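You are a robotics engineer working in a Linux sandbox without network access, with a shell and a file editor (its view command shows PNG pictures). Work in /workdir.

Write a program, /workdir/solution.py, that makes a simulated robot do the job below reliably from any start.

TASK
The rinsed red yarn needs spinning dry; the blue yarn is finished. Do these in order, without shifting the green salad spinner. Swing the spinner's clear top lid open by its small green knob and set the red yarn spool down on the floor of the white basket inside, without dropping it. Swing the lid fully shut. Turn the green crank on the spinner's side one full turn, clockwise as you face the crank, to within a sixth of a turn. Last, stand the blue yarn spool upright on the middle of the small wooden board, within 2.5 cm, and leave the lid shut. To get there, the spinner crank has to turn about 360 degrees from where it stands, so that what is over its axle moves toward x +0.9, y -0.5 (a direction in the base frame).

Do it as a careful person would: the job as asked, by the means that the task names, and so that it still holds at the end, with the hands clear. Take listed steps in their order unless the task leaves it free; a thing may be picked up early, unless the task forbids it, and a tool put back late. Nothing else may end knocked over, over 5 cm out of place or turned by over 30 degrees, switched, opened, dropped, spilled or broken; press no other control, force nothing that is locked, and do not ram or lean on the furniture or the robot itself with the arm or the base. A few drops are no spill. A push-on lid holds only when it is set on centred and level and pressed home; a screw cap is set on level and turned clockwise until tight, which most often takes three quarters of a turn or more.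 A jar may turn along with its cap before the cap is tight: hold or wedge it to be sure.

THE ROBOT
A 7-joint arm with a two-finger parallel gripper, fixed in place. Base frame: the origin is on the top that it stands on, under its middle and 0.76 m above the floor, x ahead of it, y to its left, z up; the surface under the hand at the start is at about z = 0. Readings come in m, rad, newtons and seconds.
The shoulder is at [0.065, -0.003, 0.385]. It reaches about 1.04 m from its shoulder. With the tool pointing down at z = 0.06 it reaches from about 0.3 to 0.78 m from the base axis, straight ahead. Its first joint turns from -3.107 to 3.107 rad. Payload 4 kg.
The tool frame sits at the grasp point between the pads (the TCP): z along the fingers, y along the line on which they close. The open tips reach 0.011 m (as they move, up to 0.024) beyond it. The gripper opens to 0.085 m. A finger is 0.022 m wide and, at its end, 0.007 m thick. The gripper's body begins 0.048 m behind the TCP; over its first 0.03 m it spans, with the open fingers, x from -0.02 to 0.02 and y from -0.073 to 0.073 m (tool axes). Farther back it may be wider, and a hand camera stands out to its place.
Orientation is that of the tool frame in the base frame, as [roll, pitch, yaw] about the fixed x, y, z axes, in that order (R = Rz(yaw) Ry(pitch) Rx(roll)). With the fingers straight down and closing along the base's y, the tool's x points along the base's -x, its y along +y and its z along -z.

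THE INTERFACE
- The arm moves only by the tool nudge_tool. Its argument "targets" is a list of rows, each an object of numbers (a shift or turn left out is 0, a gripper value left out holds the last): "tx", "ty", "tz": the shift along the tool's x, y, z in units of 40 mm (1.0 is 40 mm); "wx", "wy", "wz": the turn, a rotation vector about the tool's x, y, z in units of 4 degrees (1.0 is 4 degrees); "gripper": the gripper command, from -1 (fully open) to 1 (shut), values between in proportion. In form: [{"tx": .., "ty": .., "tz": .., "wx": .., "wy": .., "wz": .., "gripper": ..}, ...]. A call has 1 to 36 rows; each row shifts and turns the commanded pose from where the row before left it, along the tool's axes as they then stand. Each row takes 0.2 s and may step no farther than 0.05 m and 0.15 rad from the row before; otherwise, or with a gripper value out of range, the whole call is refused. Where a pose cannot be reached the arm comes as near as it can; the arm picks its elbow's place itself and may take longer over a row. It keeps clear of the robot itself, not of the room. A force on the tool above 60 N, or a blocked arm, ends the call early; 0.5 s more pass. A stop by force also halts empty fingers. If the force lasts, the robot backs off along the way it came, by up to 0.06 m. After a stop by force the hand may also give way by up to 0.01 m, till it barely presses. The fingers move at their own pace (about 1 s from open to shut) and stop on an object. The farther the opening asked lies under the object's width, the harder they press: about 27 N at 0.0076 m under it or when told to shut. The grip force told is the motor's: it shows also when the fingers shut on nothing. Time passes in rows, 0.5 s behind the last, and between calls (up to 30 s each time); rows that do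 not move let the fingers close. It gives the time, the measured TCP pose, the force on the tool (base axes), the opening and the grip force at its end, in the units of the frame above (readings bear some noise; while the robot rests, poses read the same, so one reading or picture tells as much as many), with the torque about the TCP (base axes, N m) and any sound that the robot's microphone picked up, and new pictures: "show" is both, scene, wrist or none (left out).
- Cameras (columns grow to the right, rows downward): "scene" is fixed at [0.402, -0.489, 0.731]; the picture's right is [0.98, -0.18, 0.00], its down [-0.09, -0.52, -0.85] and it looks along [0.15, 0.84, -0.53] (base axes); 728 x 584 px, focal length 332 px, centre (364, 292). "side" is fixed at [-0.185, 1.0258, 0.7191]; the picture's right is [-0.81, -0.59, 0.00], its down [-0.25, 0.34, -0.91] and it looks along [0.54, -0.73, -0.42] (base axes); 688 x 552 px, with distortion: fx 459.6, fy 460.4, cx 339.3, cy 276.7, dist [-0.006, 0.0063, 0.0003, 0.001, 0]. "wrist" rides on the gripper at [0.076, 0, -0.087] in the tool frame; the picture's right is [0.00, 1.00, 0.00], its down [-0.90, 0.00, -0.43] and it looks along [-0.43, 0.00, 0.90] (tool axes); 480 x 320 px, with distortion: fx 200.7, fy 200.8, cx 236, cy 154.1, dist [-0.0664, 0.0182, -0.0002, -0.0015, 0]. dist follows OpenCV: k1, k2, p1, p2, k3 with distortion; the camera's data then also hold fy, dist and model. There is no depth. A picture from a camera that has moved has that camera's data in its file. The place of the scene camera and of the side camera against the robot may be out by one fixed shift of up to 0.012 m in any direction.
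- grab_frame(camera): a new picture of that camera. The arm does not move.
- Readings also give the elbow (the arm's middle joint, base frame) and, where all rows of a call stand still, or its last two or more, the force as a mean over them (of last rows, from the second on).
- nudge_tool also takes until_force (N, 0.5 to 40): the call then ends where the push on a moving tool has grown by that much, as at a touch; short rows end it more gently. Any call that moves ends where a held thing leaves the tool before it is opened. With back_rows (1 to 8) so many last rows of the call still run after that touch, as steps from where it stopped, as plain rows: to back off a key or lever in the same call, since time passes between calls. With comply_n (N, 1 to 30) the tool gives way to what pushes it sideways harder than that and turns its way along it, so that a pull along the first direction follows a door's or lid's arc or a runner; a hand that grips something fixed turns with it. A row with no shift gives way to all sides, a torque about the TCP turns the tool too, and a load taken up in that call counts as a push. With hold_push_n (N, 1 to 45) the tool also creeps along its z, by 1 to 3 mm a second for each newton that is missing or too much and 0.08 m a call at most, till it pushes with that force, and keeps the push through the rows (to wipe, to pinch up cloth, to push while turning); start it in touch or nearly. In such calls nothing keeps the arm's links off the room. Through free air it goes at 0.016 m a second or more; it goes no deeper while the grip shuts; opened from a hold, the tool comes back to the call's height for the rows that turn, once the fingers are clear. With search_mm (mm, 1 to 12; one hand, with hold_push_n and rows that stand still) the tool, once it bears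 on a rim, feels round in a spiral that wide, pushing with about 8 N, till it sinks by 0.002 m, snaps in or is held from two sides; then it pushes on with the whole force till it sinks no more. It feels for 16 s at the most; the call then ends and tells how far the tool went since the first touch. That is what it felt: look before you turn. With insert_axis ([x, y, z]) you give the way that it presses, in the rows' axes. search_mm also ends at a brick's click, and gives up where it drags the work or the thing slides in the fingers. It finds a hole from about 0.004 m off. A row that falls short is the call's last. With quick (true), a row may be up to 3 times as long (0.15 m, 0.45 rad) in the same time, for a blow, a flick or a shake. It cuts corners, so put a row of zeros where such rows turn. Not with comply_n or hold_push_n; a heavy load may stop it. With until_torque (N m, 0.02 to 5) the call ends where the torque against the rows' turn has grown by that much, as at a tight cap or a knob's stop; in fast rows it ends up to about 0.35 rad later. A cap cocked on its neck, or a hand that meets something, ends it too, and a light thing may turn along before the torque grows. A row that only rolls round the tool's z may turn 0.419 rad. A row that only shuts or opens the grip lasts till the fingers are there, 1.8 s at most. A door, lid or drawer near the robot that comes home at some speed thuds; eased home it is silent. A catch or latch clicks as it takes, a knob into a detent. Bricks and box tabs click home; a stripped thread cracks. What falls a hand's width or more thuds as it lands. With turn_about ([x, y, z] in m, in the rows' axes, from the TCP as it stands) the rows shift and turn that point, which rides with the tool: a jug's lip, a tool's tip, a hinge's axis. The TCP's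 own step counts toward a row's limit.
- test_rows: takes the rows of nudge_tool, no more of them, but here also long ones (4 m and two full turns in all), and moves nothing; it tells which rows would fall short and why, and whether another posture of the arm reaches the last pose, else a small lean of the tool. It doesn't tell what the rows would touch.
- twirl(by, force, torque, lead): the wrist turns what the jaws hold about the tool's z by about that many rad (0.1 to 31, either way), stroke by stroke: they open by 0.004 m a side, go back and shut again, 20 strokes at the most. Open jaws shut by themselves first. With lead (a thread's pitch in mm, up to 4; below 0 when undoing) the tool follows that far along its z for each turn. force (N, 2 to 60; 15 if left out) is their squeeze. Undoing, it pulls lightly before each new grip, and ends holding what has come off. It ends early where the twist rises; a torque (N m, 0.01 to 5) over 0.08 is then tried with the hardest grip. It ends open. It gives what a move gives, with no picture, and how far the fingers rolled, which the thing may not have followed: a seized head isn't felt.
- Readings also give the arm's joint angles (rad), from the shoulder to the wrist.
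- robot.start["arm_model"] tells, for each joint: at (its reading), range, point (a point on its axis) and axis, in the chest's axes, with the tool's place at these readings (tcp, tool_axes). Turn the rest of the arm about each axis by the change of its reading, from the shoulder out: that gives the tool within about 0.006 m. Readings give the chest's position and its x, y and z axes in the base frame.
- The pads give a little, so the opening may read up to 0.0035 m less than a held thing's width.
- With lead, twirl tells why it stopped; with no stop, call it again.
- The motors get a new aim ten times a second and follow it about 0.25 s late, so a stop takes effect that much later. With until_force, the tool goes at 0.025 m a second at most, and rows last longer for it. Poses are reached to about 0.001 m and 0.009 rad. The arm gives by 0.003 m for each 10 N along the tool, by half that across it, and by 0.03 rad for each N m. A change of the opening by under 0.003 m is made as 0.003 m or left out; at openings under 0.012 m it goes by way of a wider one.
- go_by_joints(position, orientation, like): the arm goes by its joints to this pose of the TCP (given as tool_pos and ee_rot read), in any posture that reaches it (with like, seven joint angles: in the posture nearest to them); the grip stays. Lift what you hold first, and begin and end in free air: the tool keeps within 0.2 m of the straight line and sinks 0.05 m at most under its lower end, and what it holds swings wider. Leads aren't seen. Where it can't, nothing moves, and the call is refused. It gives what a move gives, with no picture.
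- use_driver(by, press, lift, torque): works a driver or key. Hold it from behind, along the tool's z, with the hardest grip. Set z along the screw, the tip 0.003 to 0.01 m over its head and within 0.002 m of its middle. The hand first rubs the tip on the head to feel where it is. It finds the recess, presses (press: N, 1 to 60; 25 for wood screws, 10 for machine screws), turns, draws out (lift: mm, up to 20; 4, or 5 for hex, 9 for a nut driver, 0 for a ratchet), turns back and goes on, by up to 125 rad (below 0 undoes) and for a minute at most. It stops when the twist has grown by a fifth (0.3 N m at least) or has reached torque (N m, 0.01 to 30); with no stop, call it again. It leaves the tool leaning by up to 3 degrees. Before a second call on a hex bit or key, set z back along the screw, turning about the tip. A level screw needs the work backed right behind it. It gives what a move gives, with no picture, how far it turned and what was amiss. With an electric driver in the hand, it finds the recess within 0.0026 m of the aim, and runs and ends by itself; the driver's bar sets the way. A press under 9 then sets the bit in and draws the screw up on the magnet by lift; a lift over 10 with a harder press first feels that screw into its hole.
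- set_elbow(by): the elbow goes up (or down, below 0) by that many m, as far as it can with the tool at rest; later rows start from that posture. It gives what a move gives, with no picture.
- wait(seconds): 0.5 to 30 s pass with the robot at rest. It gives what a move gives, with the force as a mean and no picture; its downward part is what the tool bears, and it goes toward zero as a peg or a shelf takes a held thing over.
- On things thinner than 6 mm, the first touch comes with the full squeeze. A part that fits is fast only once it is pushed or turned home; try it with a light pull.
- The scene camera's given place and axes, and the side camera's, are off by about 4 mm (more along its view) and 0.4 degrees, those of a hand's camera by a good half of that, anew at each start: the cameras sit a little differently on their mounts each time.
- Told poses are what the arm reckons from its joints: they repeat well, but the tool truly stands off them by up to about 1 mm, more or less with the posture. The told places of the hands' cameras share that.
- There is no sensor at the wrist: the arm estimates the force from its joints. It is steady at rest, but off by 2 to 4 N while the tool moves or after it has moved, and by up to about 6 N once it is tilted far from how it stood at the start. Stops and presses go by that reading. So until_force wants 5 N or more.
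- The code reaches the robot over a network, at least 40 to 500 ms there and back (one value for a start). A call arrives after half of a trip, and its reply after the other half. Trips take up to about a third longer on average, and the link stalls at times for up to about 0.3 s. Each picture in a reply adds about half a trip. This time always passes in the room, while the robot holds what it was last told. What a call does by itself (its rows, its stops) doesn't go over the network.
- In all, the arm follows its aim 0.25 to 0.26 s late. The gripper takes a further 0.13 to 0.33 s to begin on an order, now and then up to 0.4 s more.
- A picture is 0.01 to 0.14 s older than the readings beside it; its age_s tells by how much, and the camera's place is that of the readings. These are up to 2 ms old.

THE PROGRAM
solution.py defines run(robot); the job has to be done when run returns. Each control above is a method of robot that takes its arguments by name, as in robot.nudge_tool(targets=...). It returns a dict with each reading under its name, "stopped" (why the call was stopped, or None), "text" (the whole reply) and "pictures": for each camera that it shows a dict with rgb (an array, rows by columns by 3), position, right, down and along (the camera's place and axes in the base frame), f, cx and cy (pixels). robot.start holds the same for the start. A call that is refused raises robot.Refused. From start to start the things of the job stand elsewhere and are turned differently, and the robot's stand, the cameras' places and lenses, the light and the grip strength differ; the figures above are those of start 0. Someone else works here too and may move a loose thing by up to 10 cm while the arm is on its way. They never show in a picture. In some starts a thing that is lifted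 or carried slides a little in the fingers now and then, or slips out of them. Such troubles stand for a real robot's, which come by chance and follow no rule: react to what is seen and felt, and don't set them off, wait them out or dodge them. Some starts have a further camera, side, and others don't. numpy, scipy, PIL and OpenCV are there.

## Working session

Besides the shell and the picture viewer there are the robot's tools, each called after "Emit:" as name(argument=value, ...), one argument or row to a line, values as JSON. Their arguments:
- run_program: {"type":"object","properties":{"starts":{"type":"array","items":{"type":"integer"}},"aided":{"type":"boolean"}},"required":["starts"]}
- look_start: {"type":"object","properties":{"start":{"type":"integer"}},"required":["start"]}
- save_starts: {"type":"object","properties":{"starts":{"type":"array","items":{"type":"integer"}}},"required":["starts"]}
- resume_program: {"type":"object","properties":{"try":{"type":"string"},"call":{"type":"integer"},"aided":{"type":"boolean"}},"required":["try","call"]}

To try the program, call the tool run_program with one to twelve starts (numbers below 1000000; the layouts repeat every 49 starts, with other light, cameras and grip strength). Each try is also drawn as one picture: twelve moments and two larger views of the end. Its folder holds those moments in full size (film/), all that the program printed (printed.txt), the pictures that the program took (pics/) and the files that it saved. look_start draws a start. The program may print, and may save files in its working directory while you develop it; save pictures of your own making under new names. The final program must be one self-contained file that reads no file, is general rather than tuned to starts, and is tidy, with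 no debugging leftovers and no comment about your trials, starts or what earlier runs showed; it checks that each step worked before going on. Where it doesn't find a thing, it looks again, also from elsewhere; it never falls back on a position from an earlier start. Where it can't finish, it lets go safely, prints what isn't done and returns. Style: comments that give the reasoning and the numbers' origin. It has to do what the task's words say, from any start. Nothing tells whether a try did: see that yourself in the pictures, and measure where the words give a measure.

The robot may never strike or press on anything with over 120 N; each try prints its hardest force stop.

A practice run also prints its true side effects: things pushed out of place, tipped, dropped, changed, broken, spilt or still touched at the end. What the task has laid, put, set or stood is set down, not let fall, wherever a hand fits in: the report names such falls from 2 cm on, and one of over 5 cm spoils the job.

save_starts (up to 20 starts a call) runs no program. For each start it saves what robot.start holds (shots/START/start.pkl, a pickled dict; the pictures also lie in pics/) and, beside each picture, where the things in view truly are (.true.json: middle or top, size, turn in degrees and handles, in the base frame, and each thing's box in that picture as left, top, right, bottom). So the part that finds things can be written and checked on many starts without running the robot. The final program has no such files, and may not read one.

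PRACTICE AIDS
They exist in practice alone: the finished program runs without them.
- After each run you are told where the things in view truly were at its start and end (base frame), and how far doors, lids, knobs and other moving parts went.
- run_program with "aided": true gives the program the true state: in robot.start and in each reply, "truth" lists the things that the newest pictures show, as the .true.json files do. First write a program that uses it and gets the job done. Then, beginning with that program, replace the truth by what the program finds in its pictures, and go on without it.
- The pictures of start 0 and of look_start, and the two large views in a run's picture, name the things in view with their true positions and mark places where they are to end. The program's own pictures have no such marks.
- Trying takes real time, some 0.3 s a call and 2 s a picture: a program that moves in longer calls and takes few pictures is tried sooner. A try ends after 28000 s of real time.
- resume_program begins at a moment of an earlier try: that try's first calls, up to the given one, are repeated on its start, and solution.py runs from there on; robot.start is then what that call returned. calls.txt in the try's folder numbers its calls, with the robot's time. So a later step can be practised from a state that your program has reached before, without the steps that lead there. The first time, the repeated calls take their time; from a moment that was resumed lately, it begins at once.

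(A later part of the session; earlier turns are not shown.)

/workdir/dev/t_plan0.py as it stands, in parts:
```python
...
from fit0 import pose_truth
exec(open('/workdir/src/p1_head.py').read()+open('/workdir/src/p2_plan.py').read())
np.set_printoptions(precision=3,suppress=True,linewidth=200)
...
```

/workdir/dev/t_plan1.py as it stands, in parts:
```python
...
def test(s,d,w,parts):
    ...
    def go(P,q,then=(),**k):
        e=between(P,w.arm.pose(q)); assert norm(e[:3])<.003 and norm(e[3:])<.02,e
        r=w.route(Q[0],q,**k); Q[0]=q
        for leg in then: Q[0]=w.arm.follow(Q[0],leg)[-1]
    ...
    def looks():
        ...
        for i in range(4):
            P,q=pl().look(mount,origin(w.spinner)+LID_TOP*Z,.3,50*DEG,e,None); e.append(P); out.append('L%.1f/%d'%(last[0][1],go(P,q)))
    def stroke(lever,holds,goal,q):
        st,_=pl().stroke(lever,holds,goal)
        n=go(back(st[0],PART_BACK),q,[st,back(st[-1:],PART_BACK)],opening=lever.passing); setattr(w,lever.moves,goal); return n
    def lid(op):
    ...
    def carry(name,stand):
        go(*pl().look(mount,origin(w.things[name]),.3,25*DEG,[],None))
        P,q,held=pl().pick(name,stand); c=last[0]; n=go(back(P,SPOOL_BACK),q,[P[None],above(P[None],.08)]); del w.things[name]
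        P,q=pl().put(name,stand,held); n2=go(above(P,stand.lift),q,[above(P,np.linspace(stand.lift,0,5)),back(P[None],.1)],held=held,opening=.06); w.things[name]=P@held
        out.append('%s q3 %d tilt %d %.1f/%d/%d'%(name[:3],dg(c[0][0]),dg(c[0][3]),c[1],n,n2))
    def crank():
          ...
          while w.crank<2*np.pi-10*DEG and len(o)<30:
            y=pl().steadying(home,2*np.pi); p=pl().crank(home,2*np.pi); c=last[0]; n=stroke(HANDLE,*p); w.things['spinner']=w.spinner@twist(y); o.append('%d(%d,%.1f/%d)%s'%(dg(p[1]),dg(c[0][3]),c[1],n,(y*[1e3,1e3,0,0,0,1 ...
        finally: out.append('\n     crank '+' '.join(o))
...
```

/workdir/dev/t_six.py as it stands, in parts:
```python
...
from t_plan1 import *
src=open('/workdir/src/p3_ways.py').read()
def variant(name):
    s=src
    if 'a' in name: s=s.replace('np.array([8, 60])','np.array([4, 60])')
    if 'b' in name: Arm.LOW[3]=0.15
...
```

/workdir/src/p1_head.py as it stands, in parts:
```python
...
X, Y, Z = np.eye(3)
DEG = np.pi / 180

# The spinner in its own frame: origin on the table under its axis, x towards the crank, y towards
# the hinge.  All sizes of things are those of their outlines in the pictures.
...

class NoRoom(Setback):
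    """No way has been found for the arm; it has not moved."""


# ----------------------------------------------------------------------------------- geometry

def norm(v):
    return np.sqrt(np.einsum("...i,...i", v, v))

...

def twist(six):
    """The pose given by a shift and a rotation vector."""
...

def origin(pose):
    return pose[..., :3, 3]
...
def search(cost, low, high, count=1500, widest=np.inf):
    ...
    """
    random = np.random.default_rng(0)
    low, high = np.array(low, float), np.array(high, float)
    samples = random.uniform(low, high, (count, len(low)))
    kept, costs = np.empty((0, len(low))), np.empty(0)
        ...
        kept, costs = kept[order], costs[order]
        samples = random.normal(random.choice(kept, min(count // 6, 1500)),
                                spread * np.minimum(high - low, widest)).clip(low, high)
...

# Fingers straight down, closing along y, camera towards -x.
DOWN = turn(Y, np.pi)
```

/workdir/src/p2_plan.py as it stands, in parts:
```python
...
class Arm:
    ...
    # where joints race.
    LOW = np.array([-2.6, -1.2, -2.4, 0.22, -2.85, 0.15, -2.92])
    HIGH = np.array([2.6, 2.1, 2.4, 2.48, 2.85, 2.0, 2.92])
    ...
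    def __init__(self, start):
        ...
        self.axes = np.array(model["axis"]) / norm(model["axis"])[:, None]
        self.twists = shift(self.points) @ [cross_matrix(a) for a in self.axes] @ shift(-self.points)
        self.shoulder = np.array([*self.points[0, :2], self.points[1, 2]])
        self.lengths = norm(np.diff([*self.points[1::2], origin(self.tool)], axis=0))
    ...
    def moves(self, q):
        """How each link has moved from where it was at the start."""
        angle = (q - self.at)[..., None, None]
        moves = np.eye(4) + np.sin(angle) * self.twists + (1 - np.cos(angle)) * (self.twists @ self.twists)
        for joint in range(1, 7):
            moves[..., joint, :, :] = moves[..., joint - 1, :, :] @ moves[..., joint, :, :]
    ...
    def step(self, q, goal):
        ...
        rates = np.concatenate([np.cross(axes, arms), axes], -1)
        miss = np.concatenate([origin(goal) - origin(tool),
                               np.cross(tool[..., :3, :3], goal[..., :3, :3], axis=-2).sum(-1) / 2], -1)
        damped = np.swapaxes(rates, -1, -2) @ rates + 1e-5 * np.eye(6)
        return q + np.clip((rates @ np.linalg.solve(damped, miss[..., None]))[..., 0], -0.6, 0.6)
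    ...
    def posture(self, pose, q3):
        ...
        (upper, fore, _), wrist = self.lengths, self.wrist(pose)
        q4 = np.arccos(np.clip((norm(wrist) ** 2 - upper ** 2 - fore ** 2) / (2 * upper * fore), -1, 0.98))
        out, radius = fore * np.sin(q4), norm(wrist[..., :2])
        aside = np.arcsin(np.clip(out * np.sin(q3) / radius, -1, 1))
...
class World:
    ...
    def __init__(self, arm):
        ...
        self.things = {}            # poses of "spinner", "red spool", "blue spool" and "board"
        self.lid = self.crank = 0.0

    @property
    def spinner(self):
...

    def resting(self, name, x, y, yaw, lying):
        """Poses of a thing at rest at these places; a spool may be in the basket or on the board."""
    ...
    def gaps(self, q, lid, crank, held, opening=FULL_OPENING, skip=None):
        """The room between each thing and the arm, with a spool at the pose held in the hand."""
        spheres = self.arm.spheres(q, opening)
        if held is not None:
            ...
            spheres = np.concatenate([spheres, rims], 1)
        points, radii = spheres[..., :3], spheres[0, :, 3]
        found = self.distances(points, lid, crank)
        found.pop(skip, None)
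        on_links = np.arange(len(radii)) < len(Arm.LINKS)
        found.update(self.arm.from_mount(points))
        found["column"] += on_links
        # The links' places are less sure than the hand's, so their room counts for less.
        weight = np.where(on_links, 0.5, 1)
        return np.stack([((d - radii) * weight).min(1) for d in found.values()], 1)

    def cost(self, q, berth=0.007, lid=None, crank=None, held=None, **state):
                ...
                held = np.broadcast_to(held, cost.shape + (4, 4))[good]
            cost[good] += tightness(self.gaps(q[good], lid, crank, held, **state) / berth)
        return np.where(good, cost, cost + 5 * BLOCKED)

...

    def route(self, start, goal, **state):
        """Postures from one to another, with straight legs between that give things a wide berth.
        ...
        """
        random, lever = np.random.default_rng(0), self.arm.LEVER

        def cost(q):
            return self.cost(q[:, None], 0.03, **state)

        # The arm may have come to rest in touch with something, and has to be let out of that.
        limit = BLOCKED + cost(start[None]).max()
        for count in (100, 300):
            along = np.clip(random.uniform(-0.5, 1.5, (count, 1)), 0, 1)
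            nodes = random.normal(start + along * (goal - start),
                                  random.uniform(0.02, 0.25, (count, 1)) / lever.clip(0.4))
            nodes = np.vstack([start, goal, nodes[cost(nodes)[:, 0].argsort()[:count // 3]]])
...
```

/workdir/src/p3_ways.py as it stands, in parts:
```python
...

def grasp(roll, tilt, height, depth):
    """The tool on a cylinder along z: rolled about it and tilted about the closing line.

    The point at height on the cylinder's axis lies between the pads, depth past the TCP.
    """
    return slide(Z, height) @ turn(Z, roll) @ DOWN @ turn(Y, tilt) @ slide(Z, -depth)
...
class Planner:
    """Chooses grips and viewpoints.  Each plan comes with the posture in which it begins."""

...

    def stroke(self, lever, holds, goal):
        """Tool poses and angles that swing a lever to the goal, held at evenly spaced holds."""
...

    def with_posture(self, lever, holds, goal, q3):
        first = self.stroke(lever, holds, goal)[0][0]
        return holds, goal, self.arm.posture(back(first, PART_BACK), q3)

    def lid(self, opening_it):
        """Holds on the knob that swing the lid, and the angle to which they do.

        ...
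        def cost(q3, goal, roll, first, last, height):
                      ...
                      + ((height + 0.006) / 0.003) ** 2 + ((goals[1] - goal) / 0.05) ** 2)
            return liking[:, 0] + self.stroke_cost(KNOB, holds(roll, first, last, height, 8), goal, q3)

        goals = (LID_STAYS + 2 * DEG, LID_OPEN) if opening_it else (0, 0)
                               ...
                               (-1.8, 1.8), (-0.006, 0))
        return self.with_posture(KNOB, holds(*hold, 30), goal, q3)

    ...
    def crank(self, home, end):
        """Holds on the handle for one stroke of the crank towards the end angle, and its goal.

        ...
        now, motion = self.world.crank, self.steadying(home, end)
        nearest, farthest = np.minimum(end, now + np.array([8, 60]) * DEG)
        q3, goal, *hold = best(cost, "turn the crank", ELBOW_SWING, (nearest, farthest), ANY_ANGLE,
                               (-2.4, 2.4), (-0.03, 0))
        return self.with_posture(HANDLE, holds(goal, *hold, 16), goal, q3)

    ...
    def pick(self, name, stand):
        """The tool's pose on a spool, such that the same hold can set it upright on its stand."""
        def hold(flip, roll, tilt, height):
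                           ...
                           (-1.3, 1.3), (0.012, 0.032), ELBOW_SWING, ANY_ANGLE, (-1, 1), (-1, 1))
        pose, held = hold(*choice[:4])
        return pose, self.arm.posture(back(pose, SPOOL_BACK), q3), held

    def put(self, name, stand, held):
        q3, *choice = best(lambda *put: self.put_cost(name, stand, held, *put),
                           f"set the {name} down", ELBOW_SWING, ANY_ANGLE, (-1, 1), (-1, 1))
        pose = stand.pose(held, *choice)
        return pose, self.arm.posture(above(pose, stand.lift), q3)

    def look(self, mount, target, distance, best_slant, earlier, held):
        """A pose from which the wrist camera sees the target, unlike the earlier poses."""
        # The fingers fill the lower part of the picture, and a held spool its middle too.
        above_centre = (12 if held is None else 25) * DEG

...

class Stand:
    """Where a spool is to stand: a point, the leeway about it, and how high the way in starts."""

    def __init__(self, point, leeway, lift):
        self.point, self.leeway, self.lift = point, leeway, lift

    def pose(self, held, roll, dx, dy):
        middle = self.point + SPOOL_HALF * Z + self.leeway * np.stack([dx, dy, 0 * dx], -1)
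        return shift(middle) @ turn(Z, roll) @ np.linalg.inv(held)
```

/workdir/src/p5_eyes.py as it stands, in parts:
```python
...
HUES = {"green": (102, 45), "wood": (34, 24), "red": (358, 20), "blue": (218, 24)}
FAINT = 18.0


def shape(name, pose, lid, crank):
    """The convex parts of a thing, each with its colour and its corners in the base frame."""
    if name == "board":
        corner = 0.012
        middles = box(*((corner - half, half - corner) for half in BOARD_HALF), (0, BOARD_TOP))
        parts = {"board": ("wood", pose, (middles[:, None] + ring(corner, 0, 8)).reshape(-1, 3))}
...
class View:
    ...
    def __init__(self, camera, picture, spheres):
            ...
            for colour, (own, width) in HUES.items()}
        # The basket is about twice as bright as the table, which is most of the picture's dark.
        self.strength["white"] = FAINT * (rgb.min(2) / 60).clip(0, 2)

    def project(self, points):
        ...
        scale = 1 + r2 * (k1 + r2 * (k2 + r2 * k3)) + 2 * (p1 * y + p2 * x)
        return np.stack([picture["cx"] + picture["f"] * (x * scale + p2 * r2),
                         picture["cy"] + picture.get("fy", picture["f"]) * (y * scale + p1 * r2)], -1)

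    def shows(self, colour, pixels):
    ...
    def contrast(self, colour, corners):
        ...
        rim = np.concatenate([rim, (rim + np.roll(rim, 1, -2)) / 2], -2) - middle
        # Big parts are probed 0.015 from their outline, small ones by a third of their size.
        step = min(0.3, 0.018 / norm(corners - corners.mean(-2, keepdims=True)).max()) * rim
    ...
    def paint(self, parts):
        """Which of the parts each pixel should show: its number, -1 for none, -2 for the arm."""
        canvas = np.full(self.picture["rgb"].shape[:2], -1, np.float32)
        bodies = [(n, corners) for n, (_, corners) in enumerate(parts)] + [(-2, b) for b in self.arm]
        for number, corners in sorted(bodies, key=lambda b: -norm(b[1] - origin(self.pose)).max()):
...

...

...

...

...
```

```bash
cd /workdir; cp -r src old/src_v2; python - <<'E'
def edit(p,*pairs):
    p='src/'+p; s=open(p).read()
    for a,b in pairs:
        assert s.count(a)==1,(p,a,s.count(a)); s=s.replace(a,b)
    open(p,'w').write(s.strip('\n')+'\n')
edit('p1_head.py',
('''DEG = np.pi / 180
''','''DEG = np.pi / 180
RANDOM = np.random.default_rng(0)       # shared, so that a search that is repeated tries new ways
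'''),
('''    random = np.random.default_rng(0)
''',''),
('samples = random.uniform','samples = RANDOM.uniform'),
('samples = random.normal(random.choice','samples = RANDOM.normal(RANDOM.choice'),
('''

# Fingers straight down, closing along y, camera towards -x.
DOWN = turn(Y, np.pi)
''',''),
('''def twist(six):''','''# Fingers straight down, closing along y, camera towards -x.
DOWN = turn(Y, np.pi)


def twist(six):'''),
('''def origin(pose):''','''def camera_pose(picture):
    pose = shift(picture["position"])
    pose[:3, :3] = np.transpose([picture[axis] for axis in ("right", "down", "along")])
    return pose


def origin(pose):'''),
('''class NoRoom(Setback):
    """No way has been found for the arm; it has not moved."""
''','''class NoRoom(Setback):
    """No way has been found for the arm; it has not moved."""


def need(condition, otherwise):
    if not condition:
        raise Setback(otherwise)
'''),
)
edit('p2_plan.py',
('-2.4, 0.22, -2.85','-2.4, 0.17, -2.85'),
('''        self.twists = shift(self.points) @ [cross_matrix(a) for a in self.axes] @ shift(-self.points)
''','''        crosses = [cross_matrix(axis) for axis in self.axes]
        self.twists = shift(self.points) @ crosses @ shift(-self.points)
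'''),
('''        angle = (q - self.at)[..., None, None]
        moves = np.eye(4) + np.sin(angle) * self.twists + (1 - np.cos(angle)) * (self.twists @ self.twists)
''','''        angle, twists = (q - self.at)[..., None, None], self.twists
        moves = np.eye(4) + np.sin(angle) * twists + (1 - np.cos(angle)) * (twists @ twists)
'''),
('''        miss = np.concatenate([origin(goal) - origin(tool),
                               np.cross(tool[..., :3, :3], goal[..., :3, :3], axis=-2).sum(-1) / 2], -1)
''','''        askew = np.cross(tool[..., :3, :3], goal[..., :3, :3], axis=-2).sum(-1) / 2
        miss = np.concatenate([origin(goal) - origin(tool), askew], -1)
'''),
('''        q4 = np.arccos(np.clip((norm(wrist) ** 2 - upper ** 2 - fore ** 2) / (2 * upper * fore), -1, 0.98))
''','''        stretch = (norm(wrist) ** 2 - upper ** 2 - fore ** 2) / (2 * upper * fore)
        q4 = np.arccos(np.clip(stretch, -1, np.cos(self.LOW[3])))
'''),
('''        self.lid = self.crank = 0.0
''','''        self.lid = self.crank = 0.0
        self.held = None            # the pose in the hand of a carried spool, which is not in things
'''),
('''        """The room between each thing and the arm, with a spool at the pose held in the hand."""
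''','''        """The room that each thing leaves to the links, and to the hand with what it holds."""
'''),
('''        points, radii = spheres[..., :3], spheres[0, :, 3]
        found = self.distances(points, lid, crank)
        found.pop(skip, None)
        on_links = np.arange(len(radii)) < len(Arm.LINKS)
        found.update(self.arm.from_mount(points))
        found["column"] += on_links
        # The links' places are less sure than the hand's, so their room counts for less.
        weight = np.where(on_links, 0.5, 1)
        return np.stack([((d - radii) * weight).min(1) for d in found.values()], 1)
''','''        points, radii, links = spheres[..., :3], spheres[0, :, 3], len(Arm.LINKS)
        found = {**self.distances(points, lid, crank), **self.arm.from_mount(points)}
        found.pop(skip, None)
        found["column"][:, :links] = 1          # the links grow out of it
        room = np.stack(list(found.values()), 1) - radii
        return room[..., :links].min(-1), room[..., links:].min(-1)
'''),
('''            cost[good] += tightness(self.gaps(q[good], lid, crank, held, **state) / berth)
''','''            links, hand = self.gaps(q[good], lid, crank, held, **state)
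            # The robot puts its elbow up to 0.02 from where the model does, so links keep farther off.
            cost[good] += tightness(hand / berth) + 3 * tightness(links / (berth + 0.007))
'''),
('''    def route(self, start, goal, **state):''','''    def route(self, start, goal, opening):'''),
('''        random, lever = np.random.default_rng(0), self.arm.LEVER

        def cost(q):
            return self.cost(q[:, None], 0.03, **state)
''','''        def cost(q):
            return self.cost(q[:, None], 0.03, held=self.held, opening=opening)
'''),
('''        limit = BLOCKED + cost(start[None]).max()
''','''        limit, lever = BLOCKED + cost(start[None]).max(), self.arm.LEVER
'''),
('np.clip(random.uniform','np.clip(RANDOM.uniform'),
('nodes = random.normal','nodes = RANDOM.normal'),
('     random.uniform(0.02','     RANDOM.uniform(0.02'),
('''    def resting(self''','''    def layout(self):
        """Points that mark where the things are, the lid included."""
        marks = {name: origin(pose) for name, pose in self.things.items()}
        return {**marks, "lid": origin(self.spinner @ knob_pose(self.lid))}

    def differs(self, layout):
        """Whether anything has moved by more than the pictures' noise could explain."""
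        return any(norm(point - layout.get(name, np.inf)) > 0.015
                   for name, point in self.layout().items())

    def resting(self'''),
)
edit('p3_ways.py',
('''

def grasp(''','''
# A plan begins in the posture q.  way() gives the tool's poses from there on as things stand when
# it is called, so that they follow the latest pictures.  outcome is the angle to which a lever is
# swung, or the pose in the hand of a spool that is picked up.
Plan = namedtuple("Plan", "q way outcome")


class Stand:
    """Where a spool is to stand: a point, the leeway about it, and how high the way in starts."""

    def __init__(self, point, leeway, lift):
        self.point, self.leeway, self.lift = point, leeway, lift

    def pose(self, held, roll, dx, dy):
        middle = self.point + SPOOL_HALF * Z + self.leeway * np.stack([dx, dy, 0 * dx], -1)
        return shift(middle) @ turn(Z, roll) @ np.linalg.inv(held)


def grasp('''),
('''    """Chooses grips and viewpoints.  Each plan comes with the posture in which it begins."""''','''    """Chooses grips and viewpoints for an arm that is now in a given posture."""'''),
('''    def stroke(self, lever, holds, goal):''','''    def plan(self, way, q3, outcome=None):
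        return Plan(self.arm.posture(way()[0], q3), way, outcome)

    def stroke(self, lever, holds, goal):'''),
('''    def with_posture(self, lever, holds, goal, q3):
        first = self.stroke(lever, holds, goal)[0][0]
        return holds, goal, self.arm.posture(back(first, PART_BACK), q3)
''','''    def stroke_plan(self, lever, holds, goal, q3):
        def way():
            poses, _ = self.stroke(lever, holds, goal)
            return [back(poses[0], PART_BACK), *poses]

        return self.plan(way, q3, goal)
'''),
('"""Holds on the knob that swing the lid, and the angle to which they do.','"""Plans to swing the lid open or shut by its knob.'),
('''            return liking[:, 0] + self.stroke_cost(KNOB, holds(roll, first, last, height, 8), goal, q3)
''','''            way = holds(roll, first, last, height, 8)
            return liking[:, 0] + self.stroke_cost(KNOB, way, goal, q3)
'''),
('self.with_posture(KNOB','self.stroke_plan(KNOB'),
('self.with_posture(HANDLE','self.stroke_plan(HANDLE'),
('"""Holds on the handle for one stroke of the crank towards the end angle, and its goal.','"""Plans one stroke of the crank towards the end angle.'),
('np.array([8, 60])','np.array([4, 60])'),
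('''        """The tool's pose on a spool, such that the same hold can set it upright on its stand."""''','''        """Plans to take a spool, in a hold in which it can also be set upright on its stand."""'''),
('''        pose, held = hold(*choice[:4])
        return pose, self.arm.posture(back(pose, SPOOL_BACK), q3), held

    def put(self, name, stand, held):
        q3, *choice = best(lambda *put: self.put_cost(name, stand, held, *put),
                           f"set the {name} down", ELBOW_SWING, ANY_ANGLE, (-1, 1), (-1, 1))
        pose = stand.pose(held, *choice)
        return pose, self.arm.posture(above(pose, stand.lift), q3)

    def look(self, mount, target, distance, best_slant, earlier, held):
        """A pose from which the wrist camera sees the target, unlike the earlier poses."""
        # The fingers fill the lower part of the picture, and a held spool its middle too.
''','''        return self.plan(lambda: back(hold(*choice[:4])[0], [SPOOL_BACK, 0]), q3,
                         hold(*choice[:4])[1])

    def put(self, name, stand):
        """Plans to set the carried spool down; stand() tells where the stand is at the time."""
        world, lift = self.world, stand().lift
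        q3, *choice = best(lambda *put: self.put_cost(name, stand(), world.held, *put),
                           f"set the {name} down", ELBOW_SWING, ANY_ANGLE, (-1, 1), (-1, 1))
        return self.plan(lambda: above(stand().pose(world.held, *choice), [lift, 0]), q3)

    def look(self, mount, target, distance, best_slant, earlier):
        """A pose from which the wrist camera sees the target, unlike the earlier poses."""
        # The fingers fill the lower part of the picture, and a held spool its middle too.
        held = self.world.held
'''),
('''

class Stand:
    """Where a spool is to stand: a point, the leeway about it, and how high the way in starts."""

    def __init__(self, point, leeway, lift):
        self.point, self.leeway, self.lift = point, leeway, lift

    def pose(self, held, roll, dx, dy):
        middle = self.point + SPOOL_HALF * Z + self.leeway * np.stack([dx, dy, 0 * dx], -1)
        return shift(middle) @ turn(Z, roll) @ np.linalg.inv(held)


def grasp(''','''

STAND

def grasp('''),
('''

class Stand:
    """Where a spool is to stand: a point, the leeway about it, and how high the way in starts."""

    def __init__(self, point, leeway, lift):
        self.point, self.leeway, self.lift = point, leeway, lift

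    def pose(self, held, roll, dx, dy):
        middle = self.point + SPOOL_HALF * Z + self.leeway * np.stack([dx, dy, 0 * dx], -1)
        return shift(middle) @ turn(Z, roll) @ np.linalg.inv(held)
''',''),
('''STAND
''','''class Stand:
    """Where a spool is to stand: a point, the leeway about it, and how high the way in starts."""

    def __init__(self, point, leeway, lift):
        self.point, self.leeway, self.lift = point, leeway, lift

    def pose(self, held, roll, dx, dy):
        middle = self.point + SPOOL_HALF * Z + self.leeway * np.stack([dx, dy, 0 * dx], -1)
        return shift(middle) @ turn(Z, roll) @ np.linalg.inv(held)

'''),
)
edit('p4_hand.py')
edit('p5_eyes.py',
('''

NOWHERE = -3


def sample(image, pixels, order):
    return map_coordinates(image, [pixels[..., 1], pixels[..., 0]], order=order, cval=NOWHERE)


def camera_pose(picture):
    pose = shift(picture["position"])
    pose[:3, :3] = np.transpose([picture[axis] for axis in ("right", "down", "along")])
    return pose
''',''),
('''FAINT = 18.0
''','''FAINT = 18.0
# What a pixel shows that shows no part: the background, the arm, or it lies off the picture.
BACKGROUND, ARM, NOWHERE = -1, -2, -3


def sample(image, pixels, order):
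    return map_coordinates(image, [pixels[..., 1], pixels[..., 0]], order=order, cval=NOWHERE)
'''),
('''        """Which of the parts each pixel should show: its number, -1 for none, -2 for the arm."""
        canvas = np.full(self.picture["rgb"].shape[:2], -1, np.float32)
        bodies = [(n, corners) for n, (_, corners) in enumerate(parts)] + [(-2, b) for b in self.arm]
''','''        """The number of the part that each pixel should show."""
        canvas = np.full(self.picture["rgb"].shape[:2], BACKGROUND, np.float32)
        bodies = [*enumerate(corners for _, corners in parts), *((ARM, ball) for ball in self.arm)]
'''),
('alike + [-2, NOWHERE]','alike + [ARM, NOWHERE]'),
('probed 0.015','probed 0.018'),
('''        return np.stack([picture["cx"] + picture["f"] * (x * scale + p2 * r2),
                         picture["cy"] + picture.get("fy", picture["f"]) * (y * scale + p1 * r2)], -1)
''','''        fx, fy = picture["f"], picture.get("fy", picture["f"])
        return np.stack([picture["cx"] + fx * (x * scale + p2 * r2),
                         picture["cy"] + fy * (y * scale + p1 * r2)], -1)
'''),
('''
            def across(image, offsets, order):
                points = self.project(weights @ corners)[:, None] + offsets[:, None] * normals[:, None]
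                return sample(image, points, order)
''','''            outline = self.project(weights @ corners)

            def across(image, offsets, order):
                return sample(image, outline[:, None] + offsets[:, None] * normals[:, None], order)
'''),
('''            at = ((self.project(weights @ corners) * normals).sum(1)
                  + offsets[4] + 0.5 * (peak + shifted))
''','''            at = (outline * normals).sum(1) + offsets[4] + 0.5 * (peak + shifted)
'''),
('''        # The basket is about twice as bright as the table, which is most of the picture's dark.
''','''        # The table's darkest channel stays under 60, and the basket is twice as bright or more.
'''),
)
edit('p6_find.py',
('''        return [angles[(sum(view.contrast(*parts[part]) ** 2 for view in views)
                        - 0.1 * abs(angles - believed)).argmax()]
                for part, angles, believed in (("knob", lid, world.lid), ("handle", crank, world.crank))]
''','''
        def likeliest(part, angles, believed):
            score = sum(view.contrast(*parts[part]) ** 2 for view in views)
            return angles[(score - 0.1 * abs(angles - believed)).argmax()]

        return likeliest("knob", lid, world.lid), likeliest("handle", crank, world.crank)
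'''))
E
cat > build.sh <<'E'
#!/bin/bash
cd /workdir; python - "$1" <<'P'
import glob,sys
parts=[open(f).read().strip('\n') for f in sorted(glob.glob('src/p*.py'))]
if sys.argv[1]=='spy': parts.append(open('dev/spy.py').read().strip('\n'))
open('solution.py','w').write('\n\n\n'.join(parts)+'\n')
P
python -m py_compile solution.py && wc -l solution.py
E
cat > src/p7_job.py <<'E'
# -------------------------------------------------------------------------------------- the job

# The task allows 60 degrees; from close by the pictures give the crank's angle to within 2.
CRANK_LEEWAY = 57
# The force reading wanders by up to 4 N; three times as much is surely a touch.
TOUCH = 12


class Job:
    """The steps.  Each starts from what the pictures show, so that it can be tried again."""

    def __init__(self, robot):
        self.hand, self.world = Hand(robot), World(Arm(robot.start))
        self.eyes = Eyes(self.world, self.hand)
        self.loose = ["board", "red spool", "blue spool"]       # what to keep an eye on
        self.carried = self.taken_from = None                   # a spool's name, and its old place
        self.home = self.crank_end = None

    @property
    def plan(self):
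        return Planner(self.world, self.hand.q)

    def travel(self, pose, q):
        route = self.world.route(self.hand.q, q, self.hand.opening)
        self.moved(self.hand.go(self.world.arm, route, pose))

    def moved(self, arrived):
        """Checks a motion: that a carried spool is still there, and that the arm got through."""
        if self.carried and not self.hand.holds(2 * SPOOL_RADIUS, 0.008):
            raise Setback(f"the {self.release()} has slipped out of the fingers")
        need(arrived, f"the arm stopped short ({self.hand.reply['stopped'] or 'out of reach'})")

    def release(self):
        name = self.carried
        self.world.things[name] = self.hand.pose @ self.world.held
        self.carried = self.world.held = None
        self.hand.grip(FULL_OPENING)
        return name

    def approach(self, make_plan, landmark):
        """Goes to where a plan begins and looks from there; if things have moved, plans anew."""
        for _ in range(4):
            plan = make_plan()
            self.travel(plan.way()[0], plan.q)
            layout = self.world.layout()
            self.check(landmark)
            way = plan.way()
            if near(self.hand.pose, way[0], 0.015, 0.12) and not self.world.differs(layout):
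                return way, plan.outcome
        raise Setback("things do not stay in their places")

    # Looking.

    def see(self, wanted):
        """Updates all things from new pictures; tells whether the one wanted is confirmed."""
        views, world = self.eyes.look(), self.world
        if self.carried:
            guess = self.hand.pose @ world.held, world.lid, world.crank
            sighting = self.eyes.fit(self.carried, views, guess, Eyes.IN_HAND)
            if confirmed(sighting):
                world.held = np.linalg.inv(self.hand.pose) @ sighting.pose
            world.things[self.carried] = self.hand.pose @ world.held    # it hides what is behind
        seen = [name for name in ["spinner", *self.loose]
                if name != self.carried and self.eyes.find(name, views)]
        world.things.pop(self.carried, None)
        return wanted in seen

    def viewpoints(self, name, distance, count):
        """Takes the wrist camera to so many different views of a thing, pausing at each."""
        # The spinner's height shows only from well aside; a spool in it only from above.
        lift, slant = (LID_TOP, 50 * DEG) if name == "spinner" else (0, 25 * DEG)
        target, earlier = origin(self.world.things[name]) + lift * Z, []
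        for _ in range(count):
            pose, q = self.plan.look(self.eyes.mount, target, distance, slant, earlier)
            self.travel(pose, q)
            earlier.append(pose)
            yield

    def lookouts(self):
        """Takes the wrist camera high over the middle and both sides of the table."""
        if "spinner" not in self.world.things:
            rise = max(0, 0.62 - origin(self.hand.pose)[2])
            self.moved(self.hand.follow([above(self.hand.pose, rise)], 0.02))
        for azimuth in (0, 0.8, -0.8):
            q = np.array([azimuth, 0, 0, 0.9, 0, 1.7, 0])
            self.travel(self.world.arm.pose(q), q)
            yield

    def inspect(self, name):
        """Finds a thing from close by: where it was last, else from all over the table."""
        def close_by():
            return name in self.world.things and any(
                self.see(name) for _ in self.viewpoints(name, 0.3, 2))

        around = self.viewpoints("spinner", 0.5, 2)
        need(close_by() or any(self.see(name) and close_by()
                               for _ in itertools.chain(self.lookouts(), around)),
             f"the {name} is nowhere to be seen")

    def check(self, name):
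        """Makes sure of where a thing is: from here if it shows, else from close by."""
        if not self.see(name):
            self.inspect(name)

    def survey(self):
        """Finds the things, and calibrates the cameras by the spinner, seen from four sides."""
        eyes, views = self.eyes, self.eyes.look()
        self.world.things.pop("spinner", None)
        if not eyes.calibrate(views):
            need(any(eyes.calibrate(views := views + eyes.look("wrist")) for _ in self.lookouts()),
                 "the spinner is nowhere to be seen")
        for name in self.loose:
            eyes.find(name, views)
        for _ in self.viewpoints("spinner", 0.3, 4):
            views += eyes.look()
            need(eyes.calibrate(views), "the views of the spinner do not agree")
        self.home, self.crank_end = self.world.spinner, self.world.crank + 360 * DEG
        for name in self.loose:
            if not eyes.find(name, views):
                self.inspect(name)

    # Lid and crank.

    def swing(self, lever, make_plan):
        """One stroke: grips the lever, swings it and withdraws."""
        hand = self.hand
        hand.grip(lever.passing)
        way, goal = self.approach(make_plan, "spinner")
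        try:
            self.moved(hand.follow(way[:2], 0.01, until_force=TOUCH))
            hand.grip(lever.width - 0.008)
            need(hand.holds(lever.width), f"the fingers have missed the {lever.name}")
            # The last steps are ever shorter, to ease the lid home.
            ease = line(way[-2], way[-1], 17)[[8, 12, 14, 15, 16]]
            self.moved(hand.follow([*way[2:-1], *ease], 0.015, way[1]))
            setattr(self.world, lever.moves, goal)
        finally:
            hand.grip(lever.passing)
            hand.follow([back(hand.pose, PART_BACK)], 0.015)

    def swing_lid(self, opening_it):
        def there():
            return self.world.lid > LID_STAYS if opening_it else self.world.lid < 3 * DEG

        if not there():
            self.swing(KNOB, lambda: self.plan.lid(opening_it))
        self.check("spinner")
        need(there(), f"the lid stands at {self.world.lid / DEG:.0f} degrees")

    def turn_crank(self):
        def next_stroke():
            # The hand never moves the spinner this far, so someone else has given it a new place.
            if not near(self.home, self.world.spinner, 0.03, 0.25):
                self.home = self.world.spinner
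            return self.plan.crank(self.home, self.crank_end)

        def left():
            return (self.crank_end - self.world.crank) / DEG

        for _ in range(30):
            if left() < 10:
                break
            try:
                self.swing(HANDLE, next_stroke)
            except NoRoom:
                if left() > CRANK_LEEWAY:
                    raise
                break
        self.check("spinner")
        need(abs(left()) < CRANK_LEEWAY, f"the crank has {left():.0f} degrees to go")

    # Spools.

    def pick(self, name, stand):
        hand, world = self.hand, self.world
        hand.grip(FULL_OPENING)
        way, held = self.approach(lambda: self.plan.pick(name, stand()), name)
        if hand.follow(way, 0.01, until_force=TOUCH):
            hand.grip(0)
        if not hand.holds(2 * SPOOL_RADIUS, 0.008):
            hand.grip(FULL_OPENING)
            hand.follow([back(hand.pose, SPOOL_BACK)], 0.015)
            raise Setback(f"the fingers have missed the {name}")
        upright = world.settled(name, shift(origin(world.things.pop(name))))
        self.carried, self.taken_from, world.held = name, origin(upright) - SPOOL_HALF * Z, held
        self.moved(hand.follow([above(way[-1], 0.08)], 0.012))

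    def put(self, stand, landmark):
        """Sets the carried spool down, after a look at the stand and at how the spool hangs."""
        hand = self.hand
        (top, pose), _ = self.approach(lambda: self.plan.put(self.carried, stand), landmark)
        if not hand.follow([top, above(pose, 0.025)], 0.01, until_force=TOUCH):
            self.moved(hand.follow([top], 0.01))
            raise Setback("something is in the way of the spool")
        # The lightest stop may come from the reading's noise, so an early one is tested once more.
        for force in (7, 10):
            hand.follow([above(pose, -0.012)], 0.002, until_force=force)
            self.moved(True)
            if origin(hand.pose)[2] < origin(pose)[2] + 0.004:
                break
        self.release()
        self.moved(hand.follow([back(hand.pose, SPOOL_BACK)], 0.015))

    def put_back(self):
        if self.carried:
            self.put(lambda: Stand(self.taken_from, 0.02, 0.08), "spinner")

    def off_stand(self, name, stand):
        """How far a spool's middle is from where it belongs, sideways and in height."""
        miss = origin(self.world.things[name]) - stand.point - SPOOL_HALF * Z
        return norm(miss[:2]), abs(miss[2])

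    def load_red(self):
        def basket():
            need(self.world.lid > LID_STAYS, "the lid has not stayed open")
            return Stand(origin(self.world.spinner) + BASKET_FLOOR * Z, 0.025, 0.15)

        def inside():
            aside, height = self.off_stand("red spool", basket())
            return aside < BASKET_RADIUS and height < 0.03

        if self.world.lid < LID_STAYS:
            self.put_back()
            self.swing_lid(True)
        if not self.carried:
            self.inspect("red spool")
            if not inside():
                self.pick("red spool", basket)
        if self.carried:
            self.put(basket, "spinner")
            self.check("red spool")
        need(inside(), "the red spool is not in the basket")
        self.loose.remove("red spool")

    def stand_blue(self):
        def board():
            return Stand(origin(self.world.things["board"]) + BOARD_TOP * Z, 0, 0.08)

        def standing():
            # The task allows 0.025, which leaves 0.01 for the pictures' error.
            self.inspect("blue spool")
            aside, height = self.off_stand("blue spool", board())
            return aside < 0.015 and height < 0.007

        if not self.carried:
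            if standing():
                return
            self.pick("blue spool", board)
        self.put(board, "board")
        need(standing(), "the blue spool does not stand on the middle of the board")

    def let_go(self):
        """Stands a carried spool back where it was taken; failing that, lowers it where it is."""
        try:
            self.put_back()
        except Setback:
            if self.carried:
                self.hand.follow([above(self.hand.pose, -0.6)], 0.005, until_force=TOUCH)
                self.release()
                self.hand.follow([back(self.hand.pose, SPOOL_BACK)], 0.015)


def run(robot):
    job = Job(robot)
    steps = [("find the things", job.survey),
             ("open the lid", lambda: job.swing_lid(True)),
             ("set the red spool into the basket", job.load_red),
             ("shut the lid", lambda: job.swing_lid(False)),
             ("turn the crank", job.turn_crank),
             ("stand the blue spool on the board", job.stand_blue)]
    for number, (what, step) in enumerate(steps):
        for _ in range(5):
            try:
                step()
                break
            except (Setback, robot.Refused) as why:
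                print(f"Trying to {what}: {why}.")
        else:
            job.let_go()
            print("Not done: " + "; ".join(what for what, _ in steps[number:]) + ".")
            return
    print("All done.")
E
./build.sh; awk 'length>100{print FILENAME": "FNR": "$0}' src/*.py; python -m pyflakes solution.py 2>&1 | head
python - <<'E'
p='/workdir/dev/t_plan1.py'; s=open(p).read()
s=s.replace("r=w.route(Q[0],q,**k)","r=w.route(Q[0],q,k.get('opening',.085))").replace("50*DEG,e,None)","50*DEG,e)").replace("25*DEG,[],None)","25*DEG,[])")
s=s.replace("""    def stroke(lever,holds,goal,q):
        st,_=pl().stroke(lever,holds,goal)
""","""    def stroke(lever,q,way,goal):
        st=np.array(way()[1:])
""")
s=s.replace("P,q,held=pl().pick(name,stand);","q,way,held=pl().pick(name,stand); P=way()[1];").replace("P,q=pl().put(name,stand,held);","w.held=held; q,way,_=pl().put(name,lambda:stand); P=way()[1];").replace("w.things[name]=P@held","w.things[name]=P@held; w.held=None").replace("dg(p[1])","dg(p[2])")
open(p,'w').write(s)
E
cd dev; time ./par.sh t_plan1.py lksc | cut -c1-330
```

```text
1349 solution.py
src/p2_plan.py: 147:         self.held = None            # the pose in the hand of a carried spool, which is not in things
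src/p2_plan.py: 168:         """Poses of a thing at rest at these places; a spool may be in the basket or on the board."""
src/p2_plan.py: 232:             # The robot puts its elbow up to 0.02 from where the model does, so links keep farther off.
python3.13: No module named pyflakes
0 11s L0.6/1 L1.2/2 L3.8/1 L5.8/2 lid[-28  91 180 -49 -77] 3.4/3 red q3 12 tilt -6 0.6/1/2 lid[-41   0   1  69  64] 2.9/3 
     crank 60(-44,0.5/3) 120(33,0.3/2) 180(17,0.2/2) 240(20,0.1/2) 300(34,0.2/3) 360(42,0.4/2) blu q3 -6 tilt -8 0.4/1/1
1 11s L0.7/1 L1.5/2 L4.6/2 L6.1/2 lid[-24  92  64   0   0] 1.1/2 red q3 -21 tilt 9 0.8/1/3 lid[-26   0 -60   0   0] 1.3/3 
     crank 57(81,1.6/4) 113(79,1.0/2) 171(86,1.3/3) 215(85,1.8/3) 262(81,1.5/3) 315(71,1.2/3) 359(78,0.8/2) blu q3 5 tilt -17 0.6/1/2
2 10s L0.6/1 L1.2/2 L3.8/1 L6.0/2 lid[-15  91  35  -5 -55] 2.4/2 red q3 5 tilt 7 0.7/1/2 lid[  3   0  77 -49  -9] 2.3/2 
     crank 60(61,0.5/2) 120(72,0.4/2) 180(65,0.5/2) 239(71,0.6/3) 299(68,0.5/2) 358(86,1.0/3) blu q3 -5 tilt -19 0.5/1/1
3 12s L0.8/1 L1.5/2 L4.1/1 L5.3/2 lid[ 38  91  41 -26 -36] 2.0/1 red q3 55 tilt 8 1.6/1/2 lid[-28   0 -14 -49 -49] 2.5/3 
     crank 60(56,0.7/3) 120(36,0.2/2) 180(25,0.2/2) 240(21,0.2/2) 300(34,0.3/2) 360(57,0.5/2) blu q3 6 tilt 12 0.5/1/1
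4 17s L0.6/1 L1.3/2 L3.8/3 L5.6/2 lid[-10  91 -13  -9 -18] 1.8/2 red q3 -62 tilt 31 2.7/2/3 lid[ -7   0  -5 -14 -14] 1.6/5 
     crank 60(55,0.6/3) 120(42,0.2/2) 180(26,0.2/2) 240(27,0.3/2) 300(32,0.3/2) 360(52,0.7/2) blu q3 11 tilt 24 0.7/1/2
5 11s L0.6/1 L1.4/2 L4.0/1 L5.5/2 lid[-36  92 108  -1   0] 1.3/2 red q3 -33 tilt 19 1.3/1/3 lid[-28   0  -4  13  13] 1.5/4 
     crank 55(86,1.8/3) 115(86,0.6/3) 175(90,0.8/2) 235(91,0.9/2) 294(85,1.3/3) 329(77,1.9/2) 360(81,1.0/2) blu q3 -11 tilt 15 0.5/1/2
6 99s L2.1/2 L2.9/2 L6.5/1 L8.4/2 lid[ -9  91 150  50  50] 3.1/3 red q3 0 tilt 28 2.7/1/2 lid[ 13   0 158  51  51] 3.0/3 
     crank 20(107,6.5/2) 52(108,4.2/1) 92(108,2.9/2) 134(111,2.6/2) 163(108,3.4/2) 185(105,4.0/2) 197(104,4.9/1) 212(105,5.4/1) 219(105,6.1/1) 234(104,6.5/1) 241(104,7.3/1) 252(104,7.8/1) 257(137,8.6/4) 269(137,7.7/1) 282(136,7.9/1) 286(135,8.3/1) 290(135,8.5/1) 294(134,8.7/1) 298(134,9.5/2) 302(134,11.2/1) 317(101,12.7/4) 334(1
7 11s L0.6/1 L1.5/2 L3.8/1 L5.4/2 lid[ -14   92 -115   60   61] 2.0/2 red q3 -7 tilt -4 0.4/1/2 lid[ -14    0 -123   44   44] 1.9/3 
     crank 57(80,1.1/3) 110(85,0.8/2) 170(86,0.5/3) 230(89,0.6/3) 290(84,0.5/2) 349(83,0.9/3) 358(79,0.6/2) blu q3 -1 tilt -9 0.3/1/1
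8 11s L2.0/1 L3.0/2 L6.4/2 L7.8/2 lid[-6 92 33 60 61] 3.2/2 red q3 -35 tilt 33 3.7/1/3 lid[ 1  0 15 63 54] 3.4/2 
     crank 60(68,1.5/3) 120(63,1.5/2) 180(-41,1.4/2) 240(-37,1.3/2) 300(42,1.4/2) 360(-67,2.1/2) blu q3 1 tilt 27 2.4/1/1
9 11s L0.6/1 L1.4/2 L4.0/1 L5.6/2 lid[ 28  91  -3 -21 -78] 3.7/3 red q3 -2 tilt 8 0.7/1/2 lid[  26    0 -165   75   10] 3.2/3 
     crank 58(78,0.9/3) 118(74,0.3/3) 178(74,0.4/3) 238(73,0.3/2) 298(67,0.2/3) 358(66,0.4/3) blu q3 -7 tilt 13 0.4/1/2
10 16s L0.5/1 L1.4/2 L3.8/2 L5.4/2 lid[ 55  92 142  36  38] 2.2/2 red q3 2 tilt 4 0.5/1/2 lid[ 27   0 179  43  45] 2.0/4 
     crank 51(95,2.9/4) 107(102,1.4/3) 148(103,1.7/3) 175(99,2.3/3) 230(95,2.1/2) 260(94,3.4/3) 294(93,3.4/2) 319(94,4.1/2) 359(99,3.5/3) blu q3 17 tilt -12 0.5/1/2
11 10s L0.6/1 L1.1/2 L3.4/1 L5.8/2 lid[   7   92 -144   -3   72] 3.1/2 red q3 36 tilt -10 1.0/2/3 lid[  26    0 -162   58   10] 2.7/3 
     crank 60(78,0.8/3) 120(73,0.4/3) 180(77,0.2/2) 240(76,0.2/2) 300(74,0.2/3) 360(74,0.4/2) blu q3 -14 tilt 23 0.7/1/1
12 10s L0.7/1 L1.3/2 L3.7/1 L5.8/3 lid[ 19  91  69 -64 -68] 2.5/2 red q3 5 tilt -5 0.5/1/2 lid[  11    0 -140   49   28] 2.3/3 
     crank 60(86,1.3/2) 120(78,0.3/3) 180(85,0.3/3) 233(83,1.0/2) 293(80,0.2/2) 353(78,0.5/2) blu q3 12 tilt 25 0.7/1/2
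13 12s L0.6/1 L1.2/2 L3.9/2 L5.6/2 lid[19 92 44  7 -4] 1.6/3 red q3 4 tilt 16 1.1/2/2 lid[-26   0 -48 -19 -20] 1.7/3 
     crank 60(56,0.5/3) 120(47,0.2/2) 180(35,0.2/2) 240(21,0.2/2) 300(37,0.3/2) 350(-41,1.2/2) 360(53,0.5/2) blu q3 -16 tilt -13 1.0/2/1
14 11s L0.7/1 L1.3/2 L4.2/3 L5.2/3 lid[ -1  92 -13  38  38] 1.8/2 red q3 -4 tilt 20 1.1/2/3 lid[-19   0   7  38  34] 1.7/3 
     crank 60(72,0.5/2) 120(72,0.2/2) 180(71,0.3/3) 240(75,0.3/2) 300(75,0.5/4) 360(73,0.5/2) blu q3 -8 tilt -15 0.5/1/1
15 10s L0.7/1 L1.2/2 L3.4/1 L5.6/1 lid[-27  91  -4 -15 -15] 1.6/2 red q3 22 tilt -5 0.6/1/2 lid[-28   0  48  -8  -7] 1.7/3 
     crank 60(45,1.1/3) 120(34,0.3/2) 180(23,0.3/2) 240(26,0.4/2) 300(39,0.4/2) 360(-51,0.6/3) blu q3 1 tilt 20 0.6/1/1
16 16s L0.6/1 L1.2/2 L3.9/1 L5.7/2 lid[ -8  92   4 -18 -23] 1.6/2 red q3 82 tilt 29 3.2/3/2 lid[ -6   0  10 -23 -21] 1.8/4 
     crank 60(50,0.5/3) 120(41,0.3/2) 180(29,0.3/2) 240(26,0.4/2) 300(37,0.3/2) 360(52,0.6/2) blu q3 -2 tilt 24 0.8/1/1
17 11s L0.6/1 L1.4/2 L3.8/2 L5.2/2 lid[ 30  91 -99  10   9] 1.9/2 red q3 -5 tilt -5 0.5/1/2 lid[ -17    0 -132   32   31] 1.8/3 
     crank 60(75,0.5/3) 120(73,0.2/2) 180(77,0.3/3) 240(80,0.3/2) 300(80,0.3/2) 360(77,0.7/3) blu q3 24 tilt 17 0.6/1/2
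18 10s L0.6/1 L1.2/2 L3.9/1 L5.6/2 lid[-12  91 100 -11 -12] 1.4/2 red q3 -7 tilt 4 0.6/1/2 lid[-27   0  98 -14 -13] 1.6/3 
     crank 60(71,0.5/3) 120(75,0.3/3) 179(67,0.4/2) 239(76,0.3/2) 299(70,0.3/2) 359(78,1.0/3) blu q3 -28 tilt 24 0.8/1/2
19 11s L0.6/1 L1.3/2 L3.6/1 L5.7/3 lid[ 45  92  64 -46 -48] 2.1/2 red q3 3 tilt 0 0.6/1/2 lid[  29    0 -154   36   23] 2.0/3 
     crank 60(79,1.0/3) 120(80,0.4/3) 180(82,0.3/3) 239(81,0.4/3) 299(81,0.3/3) 359(77,0.6/2) blu q3 10 tilt 5 0.3/1/1
20 10s L0.7/1 L1.2/2 L3.7/1 L6.0/2 lid[  8  92  83 -20 -27] 2.0/2 red q3 -21 tilt 6 0.6/1/2 lid[-28   0  88 -25 -25] 1.8/3 
     crank 60(72,0.4/2) 120(70,0.3/2) 180(69,0.3/3) 240(72,0.2/3) 300(80,0.4/3) 360(78,0.9/3) blu q3 -31 tilt 24 0.9/1/2
21 10s L0.6/1 L1.1/2 L3.6/1 L5.8/3 lid[  5  92 136  -1  -1] 1.3/2 red q3 -33 tilt 19 1.0/1/2 lid[  15    0 -108    3    2] 1.4/3 
     crank 49(79,1.4/3) 108(81,0.5/2) 168(81,0.5/3) 228(84,0.3/3) 278(87,0.8/3) 335(84,0.8/3) 357(79,0.9/2) blu q3 -21 tilt 25 0.7/1/2
22 9s L0.6/1 L1.2/2 L3.7/1 L5.4/2 lid[  19   90 -121   37   40] 2.1/2 red q3 34 tilt 6 0.9/1/2 lid[ -22    0 -134   38   38] 1.9/4 
     crank 60(77,0.6/3) 120(77,0.3/3) 180(78,0.3/3) 239(80,0.4/2) 299(78,0.3/2) 359(77,0.7/3) blu q3 36 tilt 23 0.7/1/1
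23 14s L1.0/2 L1.3/2 L4.0/1 L4.9/2 lid[-49  91  11 -10 -10] 1.6/1 red q3 -67 tilt 11 2.1/1/2 lid[-36   0 -65 -13 -10] 1.8/3 
     crank 52(76,2.3/3)[-2.3 -0.8 -2.9] 112(76,0.7/3)[-2.6 -1.5 -2.7] 165(63,1.2/2)[-1.1 -1.9 -1.6] 216(54,1.3/2) 258(73,1.6/2)[-1.3 -0.6  1.7] 294(76,2.1/2) 354(80,1.5/3)[3.7 2.5 1.9] blu q3 4 tilt 24 0.8/1/1
24 11s L0.6/1 L1.3/2 L3.8/1 L6.0/3 lid[-14  92 -29   1   0] 1.2/2 red q3 -31 tilt 19 1.2/1/3 lid[-20   0 -11   2   2] 1.3/3 
     crank 59(71,1.3/3) 119(57,0.5/3) 179(-54,0.6/2) 237(-61,0.7/2) 297(55,0.5/2) 357(73,0.7/3) blu q3 -2 tilt 33 1.0/1/2
25 10s L0.6/1 L1.7/2 L3.8/2 L6.3/2 lid[   1   91 -106  -30  -23] 1.7/2 red q3 -3 tilt 17 1.0/1/3 lid[-7  0 40 23 24] 1.5/4 
     crank 60(64,1.0/3) 120(34,0.4/3) 180(32,0.4/2) 237(26,0.7/2) 297(34,0.5/2) 356(41,0.6/2) blu q3 4 tilt -4 0.5/1/1
26 12s L0.8/2 L1.3/2 L3.9/2 L5.3/3 lid[  -2   92 -106  -16  -17] 1.5/2 red q3 0 tilt 10 0.8/1/3 lid[-18   0   1   8   8] 1.3/3 
     crank 59(78,1.0/3) 119(50,0.5/3) 179(28,0.4/3) 239(27,0.3/2) 299(-50,0.3/2) 359(66,0.5/2) blu q3 -6 tilt -15 0.5/1/1
27 11s L0.7/1 L1.2/2 L3.7/1 L5.6/2 lid[ -2  92  70  -6 -59] 2.5/2 red q3 -60 tilt 25 2.0/2/2 lid[-33   0  70 -53  -8] 2.5/3 
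     crank 60(55,0.9/4) 120(55,0.3/2) 180(60,0.4/2) 240(59,0.4/2) 300(57,0.4/2) 359(72,0.8/3) blu q3 -12 tilt 13 0.5/1/1
28 10s L0.6/1 L1.3/3 L3.9/1 L5.2/2 lid[ 47  92 163  25  63] 2.8/2 red q3 8 tilt 5 0.7/1/2 lid[  30    0 -180   67   24] 2.8/3 
     crank 60(80,1.0/3) 120(75,0.3/3) 180(74,0.2/2) 240(74,0.2/3) 300(75,0.2/3) 360(71,0.4/2) blu q3 19 tilt -13 0.8/1/2
29 11s L0.7/1 L1.7/2 L4.3/2 L6.0/2 lid[-31  90  -7  56  78] 3.4/2 red q3 -17 tilt 4 0.6/1/2 lid[-25   0  -6  77  43] 3.0/4 
     crank 60(50,0.6/3) 120(33,0.3/2) 180(25,0.2/2) 240(26,0.2/2) 300(35,0.2/2) 360(47,0.4/2) blu q3 2 tilt 22 0.9/1/1
30 10s L0.6/1 L1.2/2 L3.8/1 L5.7/2 lid[  12   91 -107   47   46] 2.0/2 red q3 37 tilt 11 0.9/1/3 lid[ -31    0 -119   41   40] 2.0/4 
     crank 60(74,0.8/3) 120(76,0.5/2) 180(75,0.3/2) 240(77,0.3/2) 300(77,0.3/2) 359(76,0.7/3) blu q3 -11 tilt 19 0.5/1/1
31 16s L0.7/1 L1.6/2 L4.3/2 L6.0/2 lid[-80  88 -12  75  90] 7.2/3 red q3 -16 tilt -5 0.5/1/2 lid[-55   0  -5  89  41] 4.9/5 
     crank 60(76,0.8/3) 120(54,0.3/3) 180(51,0.3/2) 240(52,0.2/2) 300(50,0.2/3) 360(53,0.4/2) blu q3 2 tilt 24 0.7/1/1
32 21s L1.0/2 L1.8/1 L4.4/2 L5.2/2 lid[-44  92 -25 -14 -13] 1.6/2 red q3 -85 tilt 35 6.8/1/3 lid[-34   0  -5 -17 -16] 1.6/3 
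     crank 58(60,1.5/3)[-1.4 -1.  -2.9] 118(61,0.8/2)[-1.7 -1.8 -2.6] 171(67,1.2/3) 212(72,1.7/2) 250(71,1.8/3)[ 2.6  1.  -1.3] 261(74,3.2/2)[-2.7 -1.1  1.1] 309(75,2.1/2) 360(63,1.0/3)[1.5 1.5 2.8] blu q3 -2 tilt 8 0.4/1/1
33 11s L0.8/1 L2.0/2 L3.9/1 L5.5/3 lid[ 15  92  71 -31 -55] 2.6/2 red q3 -38 tilt 11 1.1/1/2 lid[ 10   0  66 -72 -16] 2.8/2 
     crank 60(65,0.6/2) 120(64,0.5/2) 180(78,0.6/2) 240(75,0.6/2) 300(72,0.6/3) 360(73,0.7/3) blu q3 8 tilt 15 0.5/1/1
34 11s L0.5/1 L1.3/2 L4.0/1 L5.8/1 lid[ 35  92 -81   0   0] 1.6/2 red q3 -17 tilt -5 0.5/1/2 lid[  11    0 -150   24   24] 1.7/4 
     crank 60(76,0.6/3) 120(79,0.4/3) 180(82,0.3/3) 235(79,0.6/3) 295(78,0.3/2) 355(76,0.7/2) blu q3 0 tilt 8 0.4/1/1
35 11s L0.7/1 L1.5/1 L3.4/1 L5.5/2 lid[ -6  92  75 -27 -48] 2.4/2 red q3 -61 tilt 19 1.4/2/3 lid[-32   0  13 -53 -52] 2.3/2 
     crank 60(56,0.7/2) 117(48,0.7/2) 177(55,0.5/2) 237(60,0.7/2) 297(52,0.6/2) 350(59,0.9/3) blu q3 15 tilt 17 0.6/1/2
real	5m1.674s
user	8m17.129s
sys	0m10.346s
```

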